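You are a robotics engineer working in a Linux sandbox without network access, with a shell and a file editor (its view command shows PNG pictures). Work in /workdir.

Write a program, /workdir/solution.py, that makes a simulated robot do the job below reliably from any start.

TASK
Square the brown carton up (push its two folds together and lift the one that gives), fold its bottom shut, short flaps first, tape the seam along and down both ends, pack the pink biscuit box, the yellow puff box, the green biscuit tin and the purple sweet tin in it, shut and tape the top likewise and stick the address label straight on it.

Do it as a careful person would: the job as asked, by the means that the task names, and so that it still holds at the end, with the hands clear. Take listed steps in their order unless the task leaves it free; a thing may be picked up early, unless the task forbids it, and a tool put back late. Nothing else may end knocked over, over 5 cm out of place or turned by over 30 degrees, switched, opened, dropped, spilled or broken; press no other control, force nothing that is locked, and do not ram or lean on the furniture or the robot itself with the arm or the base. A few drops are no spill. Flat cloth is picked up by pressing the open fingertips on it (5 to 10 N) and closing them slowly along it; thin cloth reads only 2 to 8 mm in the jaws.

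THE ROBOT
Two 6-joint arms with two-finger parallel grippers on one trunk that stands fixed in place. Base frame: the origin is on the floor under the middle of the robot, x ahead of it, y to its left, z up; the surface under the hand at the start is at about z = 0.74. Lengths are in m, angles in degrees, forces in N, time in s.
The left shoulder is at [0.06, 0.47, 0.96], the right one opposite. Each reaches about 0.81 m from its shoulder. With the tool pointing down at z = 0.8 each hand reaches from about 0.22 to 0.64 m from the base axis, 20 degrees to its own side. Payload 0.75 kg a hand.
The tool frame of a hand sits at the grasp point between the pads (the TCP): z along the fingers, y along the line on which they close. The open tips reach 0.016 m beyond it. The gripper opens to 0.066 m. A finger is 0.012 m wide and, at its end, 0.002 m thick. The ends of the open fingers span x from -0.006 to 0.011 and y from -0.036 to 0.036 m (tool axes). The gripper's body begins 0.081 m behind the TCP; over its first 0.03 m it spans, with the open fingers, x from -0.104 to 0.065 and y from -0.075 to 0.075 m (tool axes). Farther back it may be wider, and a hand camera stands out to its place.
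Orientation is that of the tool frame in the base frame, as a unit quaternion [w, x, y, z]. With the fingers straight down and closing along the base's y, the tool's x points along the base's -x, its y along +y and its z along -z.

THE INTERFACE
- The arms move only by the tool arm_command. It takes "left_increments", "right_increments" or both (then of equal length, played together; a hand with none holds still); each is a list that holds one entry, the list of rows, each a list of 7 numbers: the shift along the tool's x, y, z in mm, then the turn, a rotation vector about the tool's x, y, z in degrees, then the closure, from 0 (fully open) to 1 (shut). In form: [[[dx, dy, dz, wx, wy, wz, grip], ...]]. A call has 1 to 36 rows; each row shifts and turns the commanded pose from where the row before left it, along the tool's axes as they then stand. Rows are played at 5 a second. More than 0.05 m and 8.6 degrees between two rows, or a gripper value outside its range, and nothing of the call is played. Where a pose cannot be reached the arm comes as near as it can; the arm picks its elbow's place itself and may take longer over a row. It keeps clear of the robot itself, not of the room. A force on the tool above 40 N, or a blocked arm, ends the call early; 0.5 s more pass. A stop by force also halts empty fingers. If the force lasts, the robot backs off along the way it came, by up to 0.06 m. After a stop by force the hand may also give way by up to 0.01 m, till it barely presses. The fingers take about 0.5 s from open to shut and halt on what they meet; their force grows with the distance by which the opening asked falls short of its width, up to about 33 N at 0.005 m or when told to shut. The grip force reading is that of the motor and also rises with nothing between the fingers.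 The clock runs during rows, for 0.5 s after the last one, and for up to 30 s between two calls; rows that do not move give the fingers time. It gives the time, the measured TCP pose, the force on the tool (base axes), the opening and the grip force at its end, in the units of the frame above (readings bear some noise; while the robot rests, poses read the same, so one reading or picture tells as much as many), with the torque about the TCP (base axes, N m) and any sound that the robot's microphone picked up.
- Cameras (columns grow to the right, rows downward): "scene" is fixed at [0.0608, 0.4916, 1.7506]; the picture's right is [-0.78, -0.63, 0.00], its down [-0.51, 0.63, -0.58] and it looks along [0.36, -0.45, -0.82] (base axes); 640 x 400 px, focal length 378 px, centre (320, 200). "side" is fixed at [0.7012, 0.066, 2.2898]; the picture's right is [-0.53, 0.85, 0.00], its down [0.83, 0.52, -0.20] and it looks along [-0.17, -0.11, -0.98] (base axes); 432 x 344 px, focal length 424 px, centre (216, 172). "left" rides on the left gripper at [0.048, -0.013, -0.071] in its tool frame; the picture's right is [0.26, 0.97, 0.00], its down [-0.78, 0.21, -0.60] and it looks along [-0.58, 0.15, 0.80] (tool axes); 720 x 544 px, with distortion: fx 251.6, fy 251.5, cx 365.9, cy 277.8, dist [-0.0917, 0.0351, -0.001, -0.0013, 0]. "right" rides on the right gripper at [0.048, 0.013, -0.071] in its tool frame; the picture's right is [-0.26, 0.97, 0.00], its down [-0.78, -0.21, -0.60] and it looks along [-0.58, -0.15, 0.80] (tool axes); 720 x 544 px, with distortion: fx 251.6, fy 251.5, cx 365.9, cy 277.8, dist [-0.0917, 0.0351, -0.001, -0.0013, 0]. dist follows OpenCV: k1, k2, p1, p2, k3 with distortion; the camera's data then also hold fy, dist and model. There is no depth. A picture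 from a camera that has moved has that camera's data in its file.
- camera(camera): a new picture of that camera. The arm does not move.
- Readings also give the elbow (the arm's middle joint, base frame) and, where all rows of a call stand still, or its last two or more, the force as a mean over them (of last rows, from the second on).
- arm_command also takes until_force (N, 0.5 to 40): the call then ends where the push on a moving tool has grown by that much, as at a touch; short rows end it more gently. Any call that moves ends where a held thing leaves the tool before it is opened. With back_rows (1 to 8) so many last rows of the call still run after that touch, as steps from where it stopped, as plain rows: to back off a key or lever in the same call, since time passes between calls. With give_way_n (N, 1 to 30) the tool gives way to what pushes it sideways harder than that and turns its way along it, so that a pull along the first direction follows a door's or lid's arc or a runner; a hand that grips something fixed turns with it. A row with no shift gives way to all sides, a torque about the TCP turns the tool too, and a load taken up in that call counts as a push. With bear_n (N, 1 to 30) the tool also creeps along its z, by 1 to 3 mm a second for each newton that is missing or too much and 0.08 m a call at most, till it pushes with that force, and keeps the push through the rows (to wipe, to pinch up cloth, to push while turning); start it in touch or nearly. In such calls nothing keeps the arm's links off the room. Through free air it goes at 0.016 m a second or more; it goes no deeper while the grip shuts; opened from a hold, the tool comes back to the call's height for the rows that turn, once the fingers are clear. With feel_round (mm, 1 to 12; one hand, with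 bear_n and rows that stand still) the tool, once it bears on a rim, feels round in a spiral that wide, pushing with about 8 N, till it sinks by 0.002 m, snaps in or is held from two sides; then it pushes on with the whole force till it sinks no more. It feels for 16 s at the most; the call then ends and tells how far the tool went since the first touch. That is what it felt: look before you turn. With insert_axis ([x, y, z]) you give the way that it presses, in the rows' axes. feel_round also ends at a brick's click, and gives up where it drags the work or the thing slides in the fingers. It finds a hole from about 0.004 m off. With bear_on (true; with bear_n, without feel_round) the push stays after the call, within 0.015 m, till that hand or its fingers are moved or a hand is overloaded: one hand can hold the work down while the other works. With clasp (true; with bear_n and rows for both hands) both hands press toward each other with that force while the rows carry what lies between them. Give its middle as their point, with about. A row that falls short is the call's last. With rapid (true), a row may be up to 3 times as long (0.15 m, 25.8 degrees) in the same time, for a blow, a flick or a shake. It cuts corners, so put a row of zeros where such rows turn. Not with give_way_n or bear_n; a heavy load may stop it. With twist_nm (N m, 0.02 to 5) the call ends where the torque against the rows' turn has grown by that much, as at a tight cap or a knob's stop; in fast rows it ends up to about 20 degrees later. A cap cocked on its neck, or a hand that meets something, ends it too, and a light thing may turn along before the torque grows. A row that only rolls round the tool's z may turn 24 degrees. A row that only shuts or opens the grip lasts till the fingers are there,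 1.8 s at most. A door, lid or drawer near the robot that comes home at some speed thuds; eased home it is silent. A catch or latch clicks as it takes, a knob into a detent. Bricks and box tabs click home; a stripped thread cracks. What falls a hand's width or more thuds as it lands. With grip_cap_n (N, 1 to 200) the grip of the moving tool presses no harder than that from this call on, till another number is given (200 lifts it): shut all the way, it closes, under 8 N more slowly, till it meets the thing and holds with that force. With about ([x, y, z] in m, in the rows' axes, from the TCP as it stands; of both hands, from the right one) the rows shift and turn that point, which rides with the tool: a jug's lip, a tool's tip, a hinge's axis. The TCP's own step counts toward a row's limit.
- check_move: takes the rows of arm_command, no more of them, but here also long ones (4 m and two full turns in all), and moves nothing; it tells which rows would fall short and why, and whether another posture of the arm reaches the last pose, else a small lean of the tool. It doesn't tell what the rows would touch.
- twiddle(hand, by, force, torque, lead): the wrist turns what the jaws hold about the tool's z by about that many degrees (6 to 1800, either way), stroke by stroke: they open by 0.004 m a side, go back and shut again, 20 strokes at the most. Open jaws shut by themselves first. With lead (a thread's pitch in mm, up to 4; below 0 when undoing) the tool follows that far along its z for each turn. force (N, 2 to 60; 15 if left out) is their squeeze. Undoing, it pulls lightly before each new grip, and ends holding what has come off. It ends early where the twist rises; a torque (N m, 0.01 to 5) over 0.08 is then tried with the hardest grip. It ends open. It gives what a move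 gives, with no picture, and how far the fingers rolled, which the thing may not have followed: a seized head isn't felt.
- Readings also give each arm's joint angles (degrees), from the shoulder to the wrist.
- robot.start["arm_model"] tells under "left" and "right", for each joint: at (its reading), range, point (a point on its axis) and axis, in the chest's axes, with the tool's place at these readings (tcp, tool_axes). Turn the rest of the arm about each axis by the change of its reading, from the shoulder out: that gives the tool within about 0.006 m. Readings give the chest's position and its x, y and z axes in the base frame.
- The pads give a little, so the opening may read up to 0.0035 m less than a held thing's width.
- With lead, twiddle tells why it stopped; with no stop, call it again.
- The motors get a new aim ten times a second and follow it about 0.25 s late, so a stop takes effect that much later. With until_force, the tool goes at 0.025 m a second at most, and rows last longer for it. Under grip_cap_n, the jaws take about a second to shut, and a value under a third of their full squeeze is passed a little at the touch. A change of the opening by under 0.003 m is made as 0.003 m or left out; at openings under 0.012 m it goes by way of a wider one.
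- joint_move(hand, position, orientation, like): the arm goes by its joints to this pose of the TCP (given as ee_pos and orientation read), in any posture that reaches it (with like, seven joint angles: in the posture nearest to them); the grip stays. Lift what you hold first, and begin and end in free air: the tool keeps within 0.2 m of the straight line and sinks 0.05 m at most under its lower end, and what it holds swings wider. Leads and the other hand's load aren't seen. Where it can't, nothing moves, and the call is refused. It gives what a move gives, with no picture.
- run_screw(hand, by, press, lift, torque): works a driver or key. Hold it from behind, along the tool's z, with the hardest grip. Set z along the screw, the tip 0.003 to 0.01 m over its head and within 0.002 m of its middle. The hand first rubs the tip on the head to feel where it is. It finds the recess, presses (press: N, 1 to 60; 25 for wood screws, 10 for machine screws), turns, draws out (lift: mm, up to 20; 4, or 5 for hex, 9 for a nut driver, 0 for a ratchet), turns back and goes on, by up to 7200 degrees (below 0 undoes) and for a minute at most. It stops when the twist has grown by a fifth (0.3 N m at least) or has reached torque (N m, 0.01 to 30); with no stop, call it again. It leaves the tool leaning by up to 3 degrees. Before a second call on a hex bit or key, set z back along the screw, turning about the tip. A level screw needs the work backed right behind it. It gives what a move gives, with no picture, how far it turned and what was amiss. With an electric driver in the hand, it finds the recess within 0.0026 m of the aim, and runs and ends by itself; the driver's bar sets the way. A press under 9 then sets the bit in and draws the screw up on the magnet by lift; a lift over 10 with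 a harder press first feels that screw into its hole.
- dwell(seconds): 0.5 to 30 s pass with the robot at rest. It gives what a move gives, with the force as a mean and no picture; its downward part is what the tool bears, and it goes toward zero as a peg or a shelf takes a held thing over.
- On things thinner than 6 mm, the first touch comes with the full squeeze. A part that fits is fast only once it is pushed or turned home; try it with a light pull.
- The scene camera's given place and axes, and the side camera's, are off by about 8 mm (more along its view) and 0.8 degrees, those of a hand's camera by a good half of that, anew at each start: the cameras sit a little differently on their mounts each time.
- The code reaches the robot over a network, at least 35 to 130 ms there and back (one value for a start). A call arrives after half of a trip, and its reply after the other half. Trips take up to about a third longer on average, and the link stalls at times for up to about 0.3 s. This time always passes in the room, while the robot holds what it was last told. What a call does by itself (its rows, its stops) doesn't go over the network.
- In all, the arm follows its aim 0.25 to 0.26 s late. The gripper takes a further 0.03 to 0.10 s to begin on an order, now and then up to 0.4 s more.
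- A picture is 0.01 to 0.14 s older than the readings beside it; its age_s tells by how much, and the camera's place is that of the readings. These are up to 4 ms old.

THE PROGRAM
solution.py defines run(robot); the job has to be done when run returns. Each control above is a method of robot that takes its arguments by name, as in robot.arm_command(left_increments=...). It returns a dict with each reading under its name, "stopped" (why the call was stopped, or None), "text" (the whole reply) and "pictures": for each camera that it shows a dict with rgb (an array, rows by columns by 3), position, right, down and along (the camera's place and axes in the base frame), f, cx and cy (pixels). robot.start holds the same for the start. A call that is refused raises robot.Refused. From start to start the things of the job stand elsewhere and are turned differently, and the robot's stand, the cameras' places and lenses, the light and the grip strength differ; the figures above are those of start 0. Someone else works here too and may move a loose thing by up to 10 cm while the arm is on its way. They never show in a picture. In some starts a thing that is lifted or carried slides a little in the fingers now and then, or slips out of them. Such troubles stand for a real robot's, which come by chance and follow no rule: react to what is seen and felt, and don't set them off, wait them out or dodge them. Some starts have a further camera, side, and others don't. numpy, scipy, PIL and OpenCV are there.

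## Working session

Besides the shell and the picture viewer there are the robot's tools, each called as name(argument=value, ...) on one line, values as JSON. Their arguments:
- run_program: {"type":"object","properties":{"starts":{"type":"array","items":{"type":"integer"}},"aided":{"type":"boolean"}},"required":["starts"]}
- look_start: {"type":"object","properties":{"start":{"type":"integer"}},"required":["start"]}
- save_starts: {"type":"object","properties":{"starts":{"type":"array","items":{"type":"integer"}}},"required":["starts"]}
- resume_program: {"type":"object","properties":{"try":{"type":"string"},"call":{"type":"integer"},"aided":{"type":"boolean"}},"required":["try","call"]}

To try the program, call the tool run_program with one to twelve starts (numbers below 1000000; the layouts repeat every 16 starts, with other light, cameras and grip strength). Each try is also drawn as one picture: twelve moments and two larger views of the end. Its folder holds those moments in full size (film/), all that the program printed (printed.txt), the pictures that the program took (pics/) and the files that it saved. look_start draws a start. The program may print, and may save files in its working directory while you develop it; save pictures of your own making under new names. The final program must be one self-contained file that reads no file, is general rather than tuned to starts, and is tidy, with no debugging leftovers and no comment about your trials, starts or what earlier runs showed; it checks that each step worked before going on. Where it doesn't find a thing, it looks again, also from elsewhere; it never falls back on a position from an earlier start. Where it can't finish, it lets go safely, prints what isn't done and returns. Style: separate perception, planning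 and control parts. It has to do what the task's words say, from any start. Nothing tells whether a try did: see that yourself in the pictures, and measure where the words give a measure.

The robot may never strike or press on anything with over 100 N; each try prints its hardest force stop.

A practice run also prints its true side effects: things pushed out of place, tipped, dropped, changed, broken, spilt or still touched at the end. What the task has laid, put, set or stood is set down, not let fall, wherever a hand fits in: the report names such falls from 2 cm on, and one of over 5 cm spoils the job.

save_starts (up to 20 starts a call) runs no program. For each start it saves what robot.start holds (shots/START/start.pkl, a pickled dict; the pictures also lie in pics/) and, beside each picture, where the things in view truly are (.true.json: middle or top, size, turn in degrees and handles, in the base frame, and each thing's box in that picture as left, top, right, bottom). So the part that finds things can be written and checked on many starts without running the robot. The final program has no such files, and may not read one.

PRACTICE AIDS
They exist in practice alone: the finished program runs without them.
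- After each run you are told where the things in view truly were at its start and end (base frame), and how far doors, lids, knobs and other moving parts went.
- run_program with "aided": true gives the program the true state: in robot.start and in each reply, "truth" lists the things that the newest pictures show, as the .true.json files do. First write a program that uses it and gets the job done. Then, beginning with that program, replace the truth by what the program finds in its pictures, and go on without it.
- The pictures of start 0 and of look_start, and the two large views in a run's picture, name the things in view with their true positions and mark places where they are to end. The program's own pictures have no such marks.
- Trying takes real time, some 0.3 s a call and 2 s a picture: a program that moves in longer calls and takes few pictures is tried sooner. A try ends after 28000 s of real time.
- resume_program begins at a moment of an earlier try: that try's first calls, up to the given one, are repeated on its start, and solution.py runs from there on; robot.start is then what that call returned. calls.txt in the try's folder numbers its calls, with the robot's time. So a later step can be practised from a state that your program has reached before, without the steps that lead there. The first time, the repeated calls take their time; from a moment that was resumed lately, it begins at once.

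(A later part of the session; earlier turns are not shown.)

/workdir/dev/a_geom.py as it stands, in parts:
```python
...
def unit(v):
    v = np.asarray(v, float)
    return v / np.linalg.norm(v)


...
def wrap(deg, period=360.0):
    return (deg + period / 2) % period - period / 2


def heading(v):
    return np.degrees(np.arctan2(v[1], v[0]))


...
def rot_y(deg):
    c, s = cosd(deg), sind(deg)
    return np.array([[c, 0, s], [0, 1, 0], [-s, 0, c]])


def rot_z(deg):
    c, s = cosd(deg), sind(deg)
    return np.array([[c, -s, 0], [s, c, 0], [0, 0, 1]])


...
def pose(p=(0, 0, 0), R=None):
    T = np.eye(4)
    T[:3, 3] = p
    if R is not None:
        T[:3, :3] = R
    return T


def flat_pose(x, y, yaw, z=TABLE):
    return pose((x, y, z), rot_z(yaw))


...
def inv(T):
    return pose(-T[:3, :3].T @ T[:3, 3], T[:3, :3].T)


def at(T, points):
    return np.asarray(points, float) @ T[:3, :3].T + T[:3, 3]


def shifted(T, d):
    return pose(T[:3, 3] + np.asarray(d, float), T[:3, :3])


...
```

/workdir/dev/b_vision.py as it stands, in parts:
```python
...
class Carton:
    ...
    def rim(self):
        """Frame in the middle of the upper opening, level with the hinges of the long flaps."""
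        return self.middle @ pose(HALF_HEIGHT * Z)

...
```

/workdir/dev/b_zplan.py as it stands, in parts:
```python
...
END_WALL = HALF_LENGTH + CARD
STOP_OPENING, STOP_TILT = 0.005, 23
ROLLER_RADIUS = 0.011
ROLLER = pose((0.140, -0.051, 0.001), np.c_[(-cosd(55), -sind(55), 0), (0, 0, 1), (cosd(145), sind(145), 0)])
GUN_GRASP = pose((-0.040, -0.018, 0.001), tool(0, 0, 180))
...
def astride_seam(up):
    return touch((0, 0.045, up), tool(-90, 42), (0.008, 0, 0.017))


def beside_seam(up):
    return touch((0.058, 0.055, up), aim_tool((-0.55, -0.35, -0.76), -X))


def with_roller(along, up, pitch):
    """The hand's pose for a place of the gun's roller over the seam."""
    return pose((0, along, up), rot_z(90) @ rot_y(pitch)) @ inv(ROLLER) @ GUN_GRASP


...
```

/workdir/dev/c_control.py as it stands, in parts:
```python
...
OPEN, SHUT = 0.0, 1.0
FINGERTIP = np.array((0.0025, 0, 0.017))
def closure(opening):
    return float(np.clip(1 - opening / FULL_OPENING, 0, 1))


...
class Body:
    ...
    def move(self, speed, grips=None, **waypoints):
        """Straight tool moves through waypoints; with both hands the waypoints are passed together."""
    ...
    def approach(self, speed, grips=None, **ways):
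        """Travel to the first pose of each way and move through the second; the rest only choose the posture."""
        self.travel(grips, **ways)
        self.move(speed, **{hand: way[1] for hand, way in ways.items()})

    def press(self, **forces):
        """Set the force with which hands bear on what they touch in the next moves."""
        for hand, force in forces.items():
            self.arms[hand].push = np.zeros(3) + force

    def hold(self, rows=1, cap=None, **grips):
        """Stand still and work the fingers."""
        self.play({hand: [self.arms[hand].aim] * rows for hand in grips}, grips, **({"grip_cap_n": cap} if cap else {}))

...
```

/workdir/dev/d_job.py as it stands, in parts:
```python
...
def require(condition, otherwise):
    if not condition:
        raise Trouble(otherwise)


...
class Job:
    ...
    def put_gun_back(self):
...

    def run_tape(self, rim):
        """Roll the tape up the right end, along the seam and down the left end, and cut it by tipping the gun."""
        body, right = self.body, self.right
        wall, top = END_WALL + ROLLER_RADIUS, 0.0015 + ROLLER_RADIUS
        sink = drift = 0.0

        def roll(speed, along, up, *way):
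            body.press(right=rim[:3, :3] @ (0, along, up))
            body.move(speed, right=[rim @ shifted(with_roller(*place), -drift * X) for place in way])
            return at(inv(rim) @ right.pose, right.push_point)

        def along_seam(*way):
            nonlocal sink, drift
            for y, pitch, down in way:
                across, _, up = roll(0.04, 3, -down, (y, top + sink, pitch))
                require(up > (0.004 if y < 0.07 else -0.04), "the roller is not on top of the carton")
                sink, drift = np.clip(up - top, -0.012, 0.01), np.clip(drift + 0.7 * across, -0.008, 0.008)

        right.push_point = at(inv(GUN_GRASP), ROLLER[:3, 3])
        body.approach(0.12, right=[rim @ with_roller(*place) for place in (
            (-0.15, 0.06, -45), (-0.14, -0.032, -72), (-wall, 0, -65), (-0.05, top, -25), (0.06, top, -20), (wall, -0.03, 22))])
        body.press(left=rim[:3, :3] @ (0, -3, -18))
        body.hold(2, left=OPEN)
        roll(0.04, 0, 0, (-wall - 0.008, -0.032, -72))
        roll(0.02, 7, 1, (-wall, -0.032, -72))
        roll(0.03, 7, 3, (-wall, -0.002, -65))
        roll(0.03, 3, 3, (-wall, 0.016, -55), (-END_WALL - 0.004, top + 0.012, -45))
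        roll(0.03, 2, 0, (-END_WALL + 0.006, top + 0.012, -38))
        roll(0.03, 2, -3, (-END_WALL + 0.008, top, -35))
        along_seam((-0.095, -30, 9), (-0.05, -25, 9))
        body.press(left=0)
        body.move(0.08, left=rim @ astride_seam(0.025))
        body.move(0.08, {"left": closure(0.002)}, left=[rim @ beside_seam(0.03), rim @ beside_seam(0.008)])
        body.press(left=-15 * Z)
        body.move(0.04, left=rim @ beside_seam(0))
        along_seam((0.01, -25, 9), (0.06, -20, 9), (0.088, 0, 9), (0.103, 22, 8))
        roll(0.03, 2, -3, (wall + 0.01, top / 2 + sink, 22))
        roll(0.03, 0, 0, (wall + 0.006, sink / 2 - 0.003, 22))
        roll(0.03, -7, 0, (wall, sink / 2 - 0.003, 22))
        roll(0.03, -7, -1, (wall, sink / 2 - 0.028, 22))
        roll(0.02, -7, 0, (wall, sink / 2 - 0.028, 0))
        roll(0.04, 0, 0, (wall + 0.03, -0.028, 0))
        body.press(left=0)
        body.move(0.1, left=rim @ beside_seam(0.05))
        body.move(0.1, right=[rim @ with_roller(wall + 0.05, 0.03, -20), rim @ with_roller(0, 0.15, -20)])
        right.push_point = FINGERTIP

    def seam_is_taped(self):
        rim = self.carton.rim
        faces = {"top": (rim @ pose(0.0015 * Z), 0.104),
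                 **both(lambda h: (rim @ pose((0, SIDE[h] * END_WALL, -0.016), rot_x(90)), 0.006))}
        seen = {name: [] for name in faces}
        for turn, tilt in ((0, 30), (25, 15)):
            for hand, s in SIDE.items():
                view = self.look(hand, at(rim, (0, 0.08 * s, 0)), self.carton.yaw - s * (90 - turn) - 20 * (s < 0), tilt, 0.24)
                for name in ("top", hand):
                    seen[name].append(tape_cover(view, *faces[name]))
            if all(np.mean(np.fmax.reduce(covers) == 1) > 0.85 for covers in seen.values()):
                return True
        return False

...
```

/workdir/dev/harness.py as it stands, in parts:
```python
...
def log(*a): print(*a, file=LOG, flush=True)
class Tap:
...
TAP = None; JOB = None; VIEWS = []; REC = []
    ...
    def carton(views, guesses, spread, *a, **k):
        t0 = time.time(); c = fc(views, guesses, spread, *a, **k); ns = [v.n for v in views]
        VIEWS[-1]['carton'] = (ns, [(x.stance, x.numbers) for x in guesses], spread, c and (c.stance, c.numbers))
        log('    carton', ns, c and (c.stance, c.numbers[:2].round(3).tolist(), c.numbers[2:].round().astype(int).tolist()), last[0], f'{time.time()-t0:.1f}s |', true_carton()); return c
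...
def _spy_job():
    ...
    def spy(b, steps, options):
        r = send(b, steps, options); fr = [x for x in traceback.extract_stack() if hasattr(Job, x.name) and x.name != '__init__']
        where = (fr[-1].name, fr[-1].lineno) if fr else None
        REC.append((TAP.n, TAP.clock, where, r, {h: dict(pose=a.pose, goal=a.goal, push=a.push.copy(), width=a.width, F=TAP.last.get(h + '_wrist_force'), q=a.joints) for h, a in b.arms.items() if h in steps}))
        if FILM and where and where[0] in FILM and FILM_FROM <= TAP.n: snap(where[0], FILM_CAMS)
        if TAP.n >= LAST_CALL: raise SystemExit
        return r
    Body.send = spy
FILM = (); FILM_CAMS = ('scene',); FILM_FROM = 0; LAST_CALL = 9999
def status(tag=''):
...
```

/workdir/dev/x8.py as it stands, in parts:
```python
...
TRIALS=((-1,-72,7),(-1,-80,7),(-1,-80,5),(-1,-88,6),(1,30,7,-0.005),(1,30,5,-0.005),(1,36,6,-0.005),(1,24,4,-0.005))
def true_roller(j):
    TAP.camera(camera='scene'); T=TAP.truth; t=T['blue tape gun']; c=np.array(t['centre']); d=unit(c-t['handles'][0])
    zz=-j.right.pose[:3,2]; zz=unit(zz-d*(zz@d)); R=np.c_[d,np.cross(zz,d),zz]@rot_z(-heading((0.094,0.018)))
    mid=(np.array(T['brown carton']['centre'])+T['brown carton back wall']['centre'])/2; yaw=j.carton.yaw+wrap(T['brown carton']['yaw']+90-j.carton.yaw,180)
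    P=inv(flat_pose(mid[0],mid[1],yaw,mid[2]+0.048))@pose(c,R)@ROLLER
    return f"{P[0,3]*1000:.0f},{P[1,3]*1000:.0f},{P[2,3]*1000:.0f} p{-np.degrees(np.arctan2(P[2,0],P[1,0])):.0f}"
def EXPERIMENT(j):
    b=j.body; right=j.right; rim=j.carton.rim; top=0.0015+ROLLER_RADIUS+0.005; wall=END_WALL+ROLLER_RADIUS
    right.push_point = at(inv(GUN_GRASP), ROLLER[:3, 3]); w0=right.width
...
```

```bash
cd /workdir/dev; python3 - <<'E'
s=open('d_job.py').read()
a=s.index("    def run_tape(self, rim):"); b=s.index("    def seam_is_taped(self):")
new='''    def run_tape(self, rim):
        """Roll the tape up the right end, along the seam and down the left end, and cut it by tipping the gun."""
        body, right = self.body, self.right
        wall, top = END_WALL + ROLLER_RADIUS, 0.0015 + ROLLER_RADIUS
        straight, miss = right.width, np.zeros(3)

        def twist(end):
            """Pressing on an end wall levers the jaws open, and the opening tells how far the gun has turned."""
            return pose(R=rot_z(end * np.clip((right.width - straight) / OPENING_PER_TWIST, 0, 14)))

        def roll(speed, along, up, *way, end=0):
            body.press(right=rim[:3, :3] @ (0, along, up))
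            body.move(speed, right=[rim @ shifted(with_roller(*place), -miss) @ inv(twist(end)) for place in way])
            return at(inv(rim) @ right.pose @ twist(end), right.push_point) - (0, *way[-1][:2])

        def along_end(end, *way):
            for off, up, pitch, force in way:
                error = roll(0.03, -end * force, 0, (end * (wall + off), up, pitch, 10 * (end > 0)), end=end)
                miss[:] = np.clip(miss + error * (0.7, 0, 0.5), -0.012, 0.012)

        def along_seam(*way):
            for y, pitch, down in way:
                error = roll(0.04, 3, -down, (y, top, pitch))
                require(error[2] > (-0.009 if y < 0.07 else -0.05), "the roller is not on top of the carton")
                miss[:] = np.clip((miss[0] + 0.7 * error[0], 0, -error[2]), -0.01, 0.012)

        right.push_point = at(inv(GUN_GRASP), ROLLER[:3, 3])
        body.approach(0.12, right=[rim @ with_roller(*place) for place in (
            (-0.15, 0.06, -45), (-0.14, -0.028, -76), (-wall, 0, -85), (-0.05, top, -25), (0.1, top, 0), (wall, 0, 36, 10))])
        body.press(left=rim[:3, :3] @ (0, -3, -18))
        body.hold(2, left=OPEN)
        along_end(-1, (0.008, -0.028, -76, 0), (0, -0.028, -76, 7), (0, -0.016, -81, 7), (0, -0.004, -85, 7))
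        roll(0.03, 2, 2, (-wall, 0.012, -75), (-END_WALL - 0.004, top + 0.008, -50), end=-1)
        miss[1:] = 0
        roll(0.03, 1, 0, (-END_WALL + 0.006, top + 0.012, -38))
        roll(0.03, 2, -3, (-END_WALL + 0.008, top, -35))
        along_seam((-0.095, -30, 9), (-0.05, -25, 9))
        body.press(left=0)
        body.move(0.08, left=rim @ astride_seam(0.025))
        body.move(0.08, {"left": closure(0.002)}, left=[rim @ beside_seam(0.03), rim @ beside_seam(0.008)])
        body.press(left=-15 * Z)
        body.move(0.04, left=rim @ beside_seam(0))
        along_seam((0.01, -25, 9), (0.06, -22, 9), (0.094, -12, 9))
        roll(0.03, 0, 0, (0.105, top + 0.005, -5), (wall + 0.006, top + 0.003, 30, 8))
        along_end(1, (0.01, 0, 36, 0), (0.006, 0, 36, 0), (0, -0.002, 36, 7), (0, -0.012, 32, 7), (0, -0.022, 28, 7), (0, -0.032, 24, 7))
        roll(0.02, -6, 0, (wall, -0.032, 0, 5), end=1)
        roll(0.04, 0, 0, (wall + 0.03, -0.03, 0), (wall + 0.03, 0.04, -10), end=1)
        body.press(left=0)
        body.move(0.1, left=rim @ beside_seam(0.05))
        body.move(0.06, right=rim @ with_roller(0, 0.09, -20))
        right.push_point = FINGERTIP

'''
open('d_job.py','w').write(s[:a]+new+s[b:])
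s=open('b_zplan.py').read()
s=s.replace('''def with_roller(along, up, pitch):
    """The hand's pose for a place of the gun's roller over the seam."""
    return pose((0, along, up), rot_z(90) @ rot_y(pitch)) @ inv(ROLLER) @ GUN_GRASP''','''def with_roller(along, up, pitch, lean=0):
    """The hand's pose for a place of the gun's roller over the seam; a lean about the seam raises the wrist."""
    return pose((0, along, up), rot_y(lean) @ rot_z(90) @ rot_y(pitch)) @ inv(ROLLER) @ GUN_GRASP''')
s=s.replace("ROLLER_RADIUS = 0.011\n","ROLLER_RADIUS, OPENING_PER_TWIST = 0.011, 0.0003\n")
open('b_zplan.py','w').write(s)
E
grep -n "sink" d_job.py; grep '> run_tape' ../runs/096_start4/log.txt; grep '> run_tape' ../runs/096_start8/log.txt
```

```text
  > run_tape  call 259 t=376
  > run_tape  call 334 t=511
  > run_tape  call 540 t=876
  > run_tape  call 604 t=1005
  > run_tape  call 254 t=359
  > run_tape  call 458 t=704
  > run_tape  call 534 t=837
```

```bash
cd /workdir/dev; python3 - <<'E'
s=open('d_job.py').read()
a=s.index("        def twist(end):"); b=s.index("        def along_end(end")
s=s[:a]+'''        def roll(speed, along, up, *way, end=0):
            """Pressing on an end wall levers the jaws open; the opening tells how far the gun has turned in them."""
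            twist = pose(R=rot_z(end * np.clip((right.width - straight) / OPENING_PER_TWIST, 0, 14)))
            body.press(right=rim[:3, :3] @ (0, along, up))
            body.move(speed, right=[rim @ shifted(with_roller(*place), -miss) @ inv(twist) for place in way])
            return at(inv(rim) @ right.pose @ twist, right.push_point) - (0, *way[-1][:2])

'''+s[b:]
open('d_job.py','w').write(s)
s=open('harness.py').read()
s=s.replace("        if TAP.n >= LAST_CALL: raise SystemExit\n","""        if ROLLER_LOG and where and where[0] == 'run_tape' and 'right' in steps and 'blue tape gun' in TAP.truth:
            h = b.heard.replace('heard: ', '').replace('rip', 'R').replace('snap', 'S').replace(', ', ''); b.heard = ''
            log('    roller', true_roller(JOB), f"w{JOB.right.width*1000:.1f} x{at(inv(JOB.carton.rim) @ JOB.right.pose, JOB.right.push_point)[0]*1000:.0f}", h)
        if TAP.n >= LAST_CALL: raise SystemExit
""")
s=s.replace("FILM = (); FILM_CAMS","""def true_roller(j):
    TAP.camera(camera='scene'); T=TAP.truth; t=T['blue tape gun']; c=np.array(t['centre']); d=unit(c-t['handles'][0])
    zz=-j.right.pose[:3,2]; zz=unit(zz-d*(zz@d)); R=np.c_[d,np.cross(zz,d),zz]@rot_z(-heading((0.094,0.018)))
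    mid=(np.array(T['brown carton']['centre'])+T['brown carton back wall']['centre'])/2; yaw=j.carton.yaw+wrap(T['brown carton']['yaw']+90-j.carton.yaw,180)
    P=inv(flat_pose(mid[0],mid[1],yaw,mid[2]+0.048))@pose(c,R)@ROLLER
    return f"{P[0,3]*1000:.0f},{P[1,3]*1000:.0f},{P[2,3]*1000:.0f} p{-np.degrees(np.arctan2(P[2,0],P[1,0])):.0f}"
ROLLER_LOG = False
FILM = (); FILM_CAMS""")
open('harness.py','w').write(s)
E
cat > rl <<'E'
#!/bin/bash
cd /workdir/runs; for d in $(ls -d ${1:-$(ls -d [0-9]*/|sort|tail -1|cut -c1-3)}*/|sort -V); do echo $d; grep -E 'roller |tape [0-9]|TROUBLE|out of reach|> run_tape|Error' $d/log.txt | sed -E 's/^ +roller //; s/ +/ /g; s/ > run_tape/\n/' | cut -c1-170 | tr '\n' '|' | sed 's/| call/\ncall/g'; echo; done
E
chmod +x rl
cat > x9.py <<'E'
RESUME="/workdir/runs/096_start7/state_243.pkl"; ROLLER_LOG=True
def EXPERIMENT(j):
    j.run_tape(j.carton.rim); j.put_gun_back(); log(j.seam_is_taped())
E
./mk x9.py
```

```text
(no output)
```

resume_program(try="096_start7", call=243, aided=true)

```text
start 7: the program ran to its end; ended at 449 s after 65 calls; force stops 0; side effects: none; picture: runs/104_start7/film.png
truly, at the start (base frame, m): brown carton middle [0.311, 0.059, 0.742], turned -63.0 degrees; pink biscuit box middle [0.457, 0.376, 0.766], turned 152.0 degrees; brown carton inside top [0.274, 0.04, 0.818], turned -63.0 degrees; yellow puff box middle [0.412, 0.291, 0.766], turned 152.0 degrees; green biscuit tin middle [0.361, 0.426, 0.766], turned 152.0 degrees; purple sweet tin middle [0.316, 0.341, 0.766], turned 152.0 degrees; address label middle [0.568, -0.416, 0.815], turned -97.0 degrees; brown carton front bottom flap middle [0.235, 0.019, 0.742], turned to 0.0 degrees (shut 90.0, open 0.0); brown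 carton left bottom flap middle [0.222, 0.052, 0.748], turned to 0.0 degrees (shut 90.0, open 0.0); brown carton left wall middle [0.295, 0.09, 0.748], turned to 2.0 degrees (shut 90.0, open 0.0); brown carton back wall middle [0.38, -0.074, 0.751], turned to 178.0 degrees (shut 90.0, open 0.0); brown carton back bottom flap middle [0.304, -0.114, 0.751], turned to 0.0 degrees (shut 90.0, open 0.0); brown carton left top flap middle [0.368, 0.128, 0.748], turned to 0.0 degrees (shut 90.0, open 0.0); brown carton front top flap middle [0.388, 0.099, 0.742], turned to 0.0 degrees (shut 90.0, open 0.0); order board middle [0.394, 0.354, 0.744], turned 152.0 degrees; brown carton back top flap middle [0.457, -0.034, 0.751], turned to 0.0 degrees (shut 90.0, open 0.0)
truly, at the end (base frame, m): brown carton middle [0.367, -0.081, 0.864], turned -40.0 degrees; pink biscuit box middle [0.457, 0.376, 0.766], turned 152.0 degrees; brown carton inside top [0.417, -0.023, 0.906], turned -40.0 degrees; yellow puff box middle [0.412, 0.291, 0.766], turned 152.0 degrees; green biscuit tin middle [0.361, 0.426, 0.766], turned 152.0 degrees; purple sweet tin middle [0.316, 0.341, 0.766], turned 152.0 degrees; address label middle [0.568, -0.416, 0.815], turned -97.0 degrees; brown carton left bottom flap middle [0.362, 0.022, 0.905], turned to 95.0 degrees (shut 90.0, open 0.0); brown carton right bottom flap middle [0.477, -0.072, 0.904], turned to 96.1 degrees (shut 90.0, open 0.0); brown carton left wall middle [0.334, 0.048, 0.864], turned to 87.4 degrees (shut 90.0, open 0.0); brown carton right wall middle [0.504, -0.098, 0.864], turned to 87.4 degrees (shut 90.0, open 0.0); brown carton front bottom flap middle [0.392, -0.052, 0.912], turned to 90.4 degrees (shut 90.0, open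 0.0); brown carton back bottom flap middle [0.447, 0.002, 0.912], turned to 90.5 degrees (shut 90.0, open 0.0); brown carton back wall middle [0.472, 0.031, 0.864], turned to 92.6 degrees (shut 90.0, open 0.0); brown carton right top flap middle [0.504, -0.098, 0.782], turned to 0.0 degrees (shut 90.0, open 0.0); brown carton left top flap middle [0.334, 0.048, 0.782], turned to -0.0 degrees (shut 90.0, open 0.0)
truly, parts that move: brown carton front bottom flap turns from 90 (shut) to 0 (open) degrees: 0 at the start, 0 to 90.5 on the way, 90.4 at the end; brown carton left bottom flap turns from 90 (shut) to 0 (open) degrees: 0 at the start, 0 to 95.1 on the way, 95 at the end; brown carton left wall turns from 90 (shut) to 0 (open) degrees: 2 at the start, 2 to 87.5 on the way, 87.4 at the end; brown carton back wall turns from 90 (shut) to 0 (open) degrees: 178 at the start, 92.5 to 178 on the way, 92.6 at the end; brown carton back bottom flap turns from 90 (shut) to 0 (open) degrees: 0 at the start, 0 to 90.5 on the way, 90.5 at the end; brown carton left top flap turns from 90 (shut) to 0 (open) degrees: 0 at the start, 0 to 0 on the way, -0 at the end; brown carton front top flap turns from 90 (shut) to 0 (open) degrees: 0 at the start, 0 to 0 on the way, 0 at the end; brown carton back top flap turns from 90 (shut) to 0 (open) degrees: 0 at the start, 0 to 0.8 on the way, 0.7 at the end
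```

```bash
cd /workdir/dev; ./rl
```

```text
104_start7/

call 243 t=360|8,-145,54 p-46 w21.7 x-2 |6,-141,-34 p-76 w21.7 x-2 |7,-133,-36 p-76 w21.7 x-1 |13,-126,-48 p-69 w22.7 x3 R|11,-126,-45 p-70 w24.1 x1 |9,-126,-26 p-75 w25.2 x-1 R|11,-82,39 p-59 w22.4 x2 R|10,-102,16 p-39 w21.7 x1 |11,-96,15 p-38 w21.7 x5 |8,-84,15 p-31 w21.7 x3 R|0,-40,15 p-26 w21.7 x-4 R|2,21,15 p-26 w21.7 x-1 RR|1,69,15 p-22 w21.7 x-2 RR|2,97,14 p-10 w21.7 x-1 R|-1,126,9 p27 w21.7 x-1 |0,127,-2 p34 w21.7 x-0 |-0,128,-5 p34 w21.7 x-1 |3,128,-42 p20 w24.5 x4 R|-0,128,-40 p20 w25.9 x3 |-1,128,-40 p19 w26.2 x5 |0,128,-46 p16 w26.2 x6 |5,133,-44 p-7 w26.6 x4 S|6,160,33 p-13 w26.2 x1 |5,29,73 p-30 w24.1 x0 | tape 305 #########################################################################################################| tape 305 #######| tape 308 .#######################################################################...............??????????????????| tape 308 #######|
```

```bash
cd /workdir/dev; wc -l *.py | tail -30; cat mk; ls /workdir | head -30; ls /workdir/tries 2>/dev/null | tail -20
```

```text
    24 e14.py
    21 e2.py
    15 e3.py
    29 e4.py
    13 e5.py
    27 e6.py
    10 e7.py
    19 e8.py
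    33 e9.py
    19 fr.py
    17 fr2.py
   132 harness.py
    21 mont.py
     2 mv.py
    11 stiff.py
     8 t.py
    28 t1.py
     4 t2.py
     9 t3.py
    26 x1.py
    24 x2.py
    22 x3.py
    21 x4.py
    13 x5.py
    25 x6.py
    29 x7.py
    28 x8.py
     3 x9.py
    18 z_run.py
  2951 total
#!/bin/bash
# ./mk 'python lines' : dev build ; ./mk final : final build
cd /workdir/dev
if [ "$1" = final ]; then cat a_geom.py b_vision.py b_zplan.py c_control.py d_job.py z_run.py > ../solution.py
else cat a_geom.py b_vision.py b_zplan.py c_control.py d_job.py z_run.py harness.py > ../solution.py; if [ -f "$1" ]; then cat $1 >> ../solution.py; else echo "$1" >> ../solution.py; fi; fi
python3 -m py_compile ../solution.py
__pycache__
dev
pics
runs
shots
solution.py
start0
v
```

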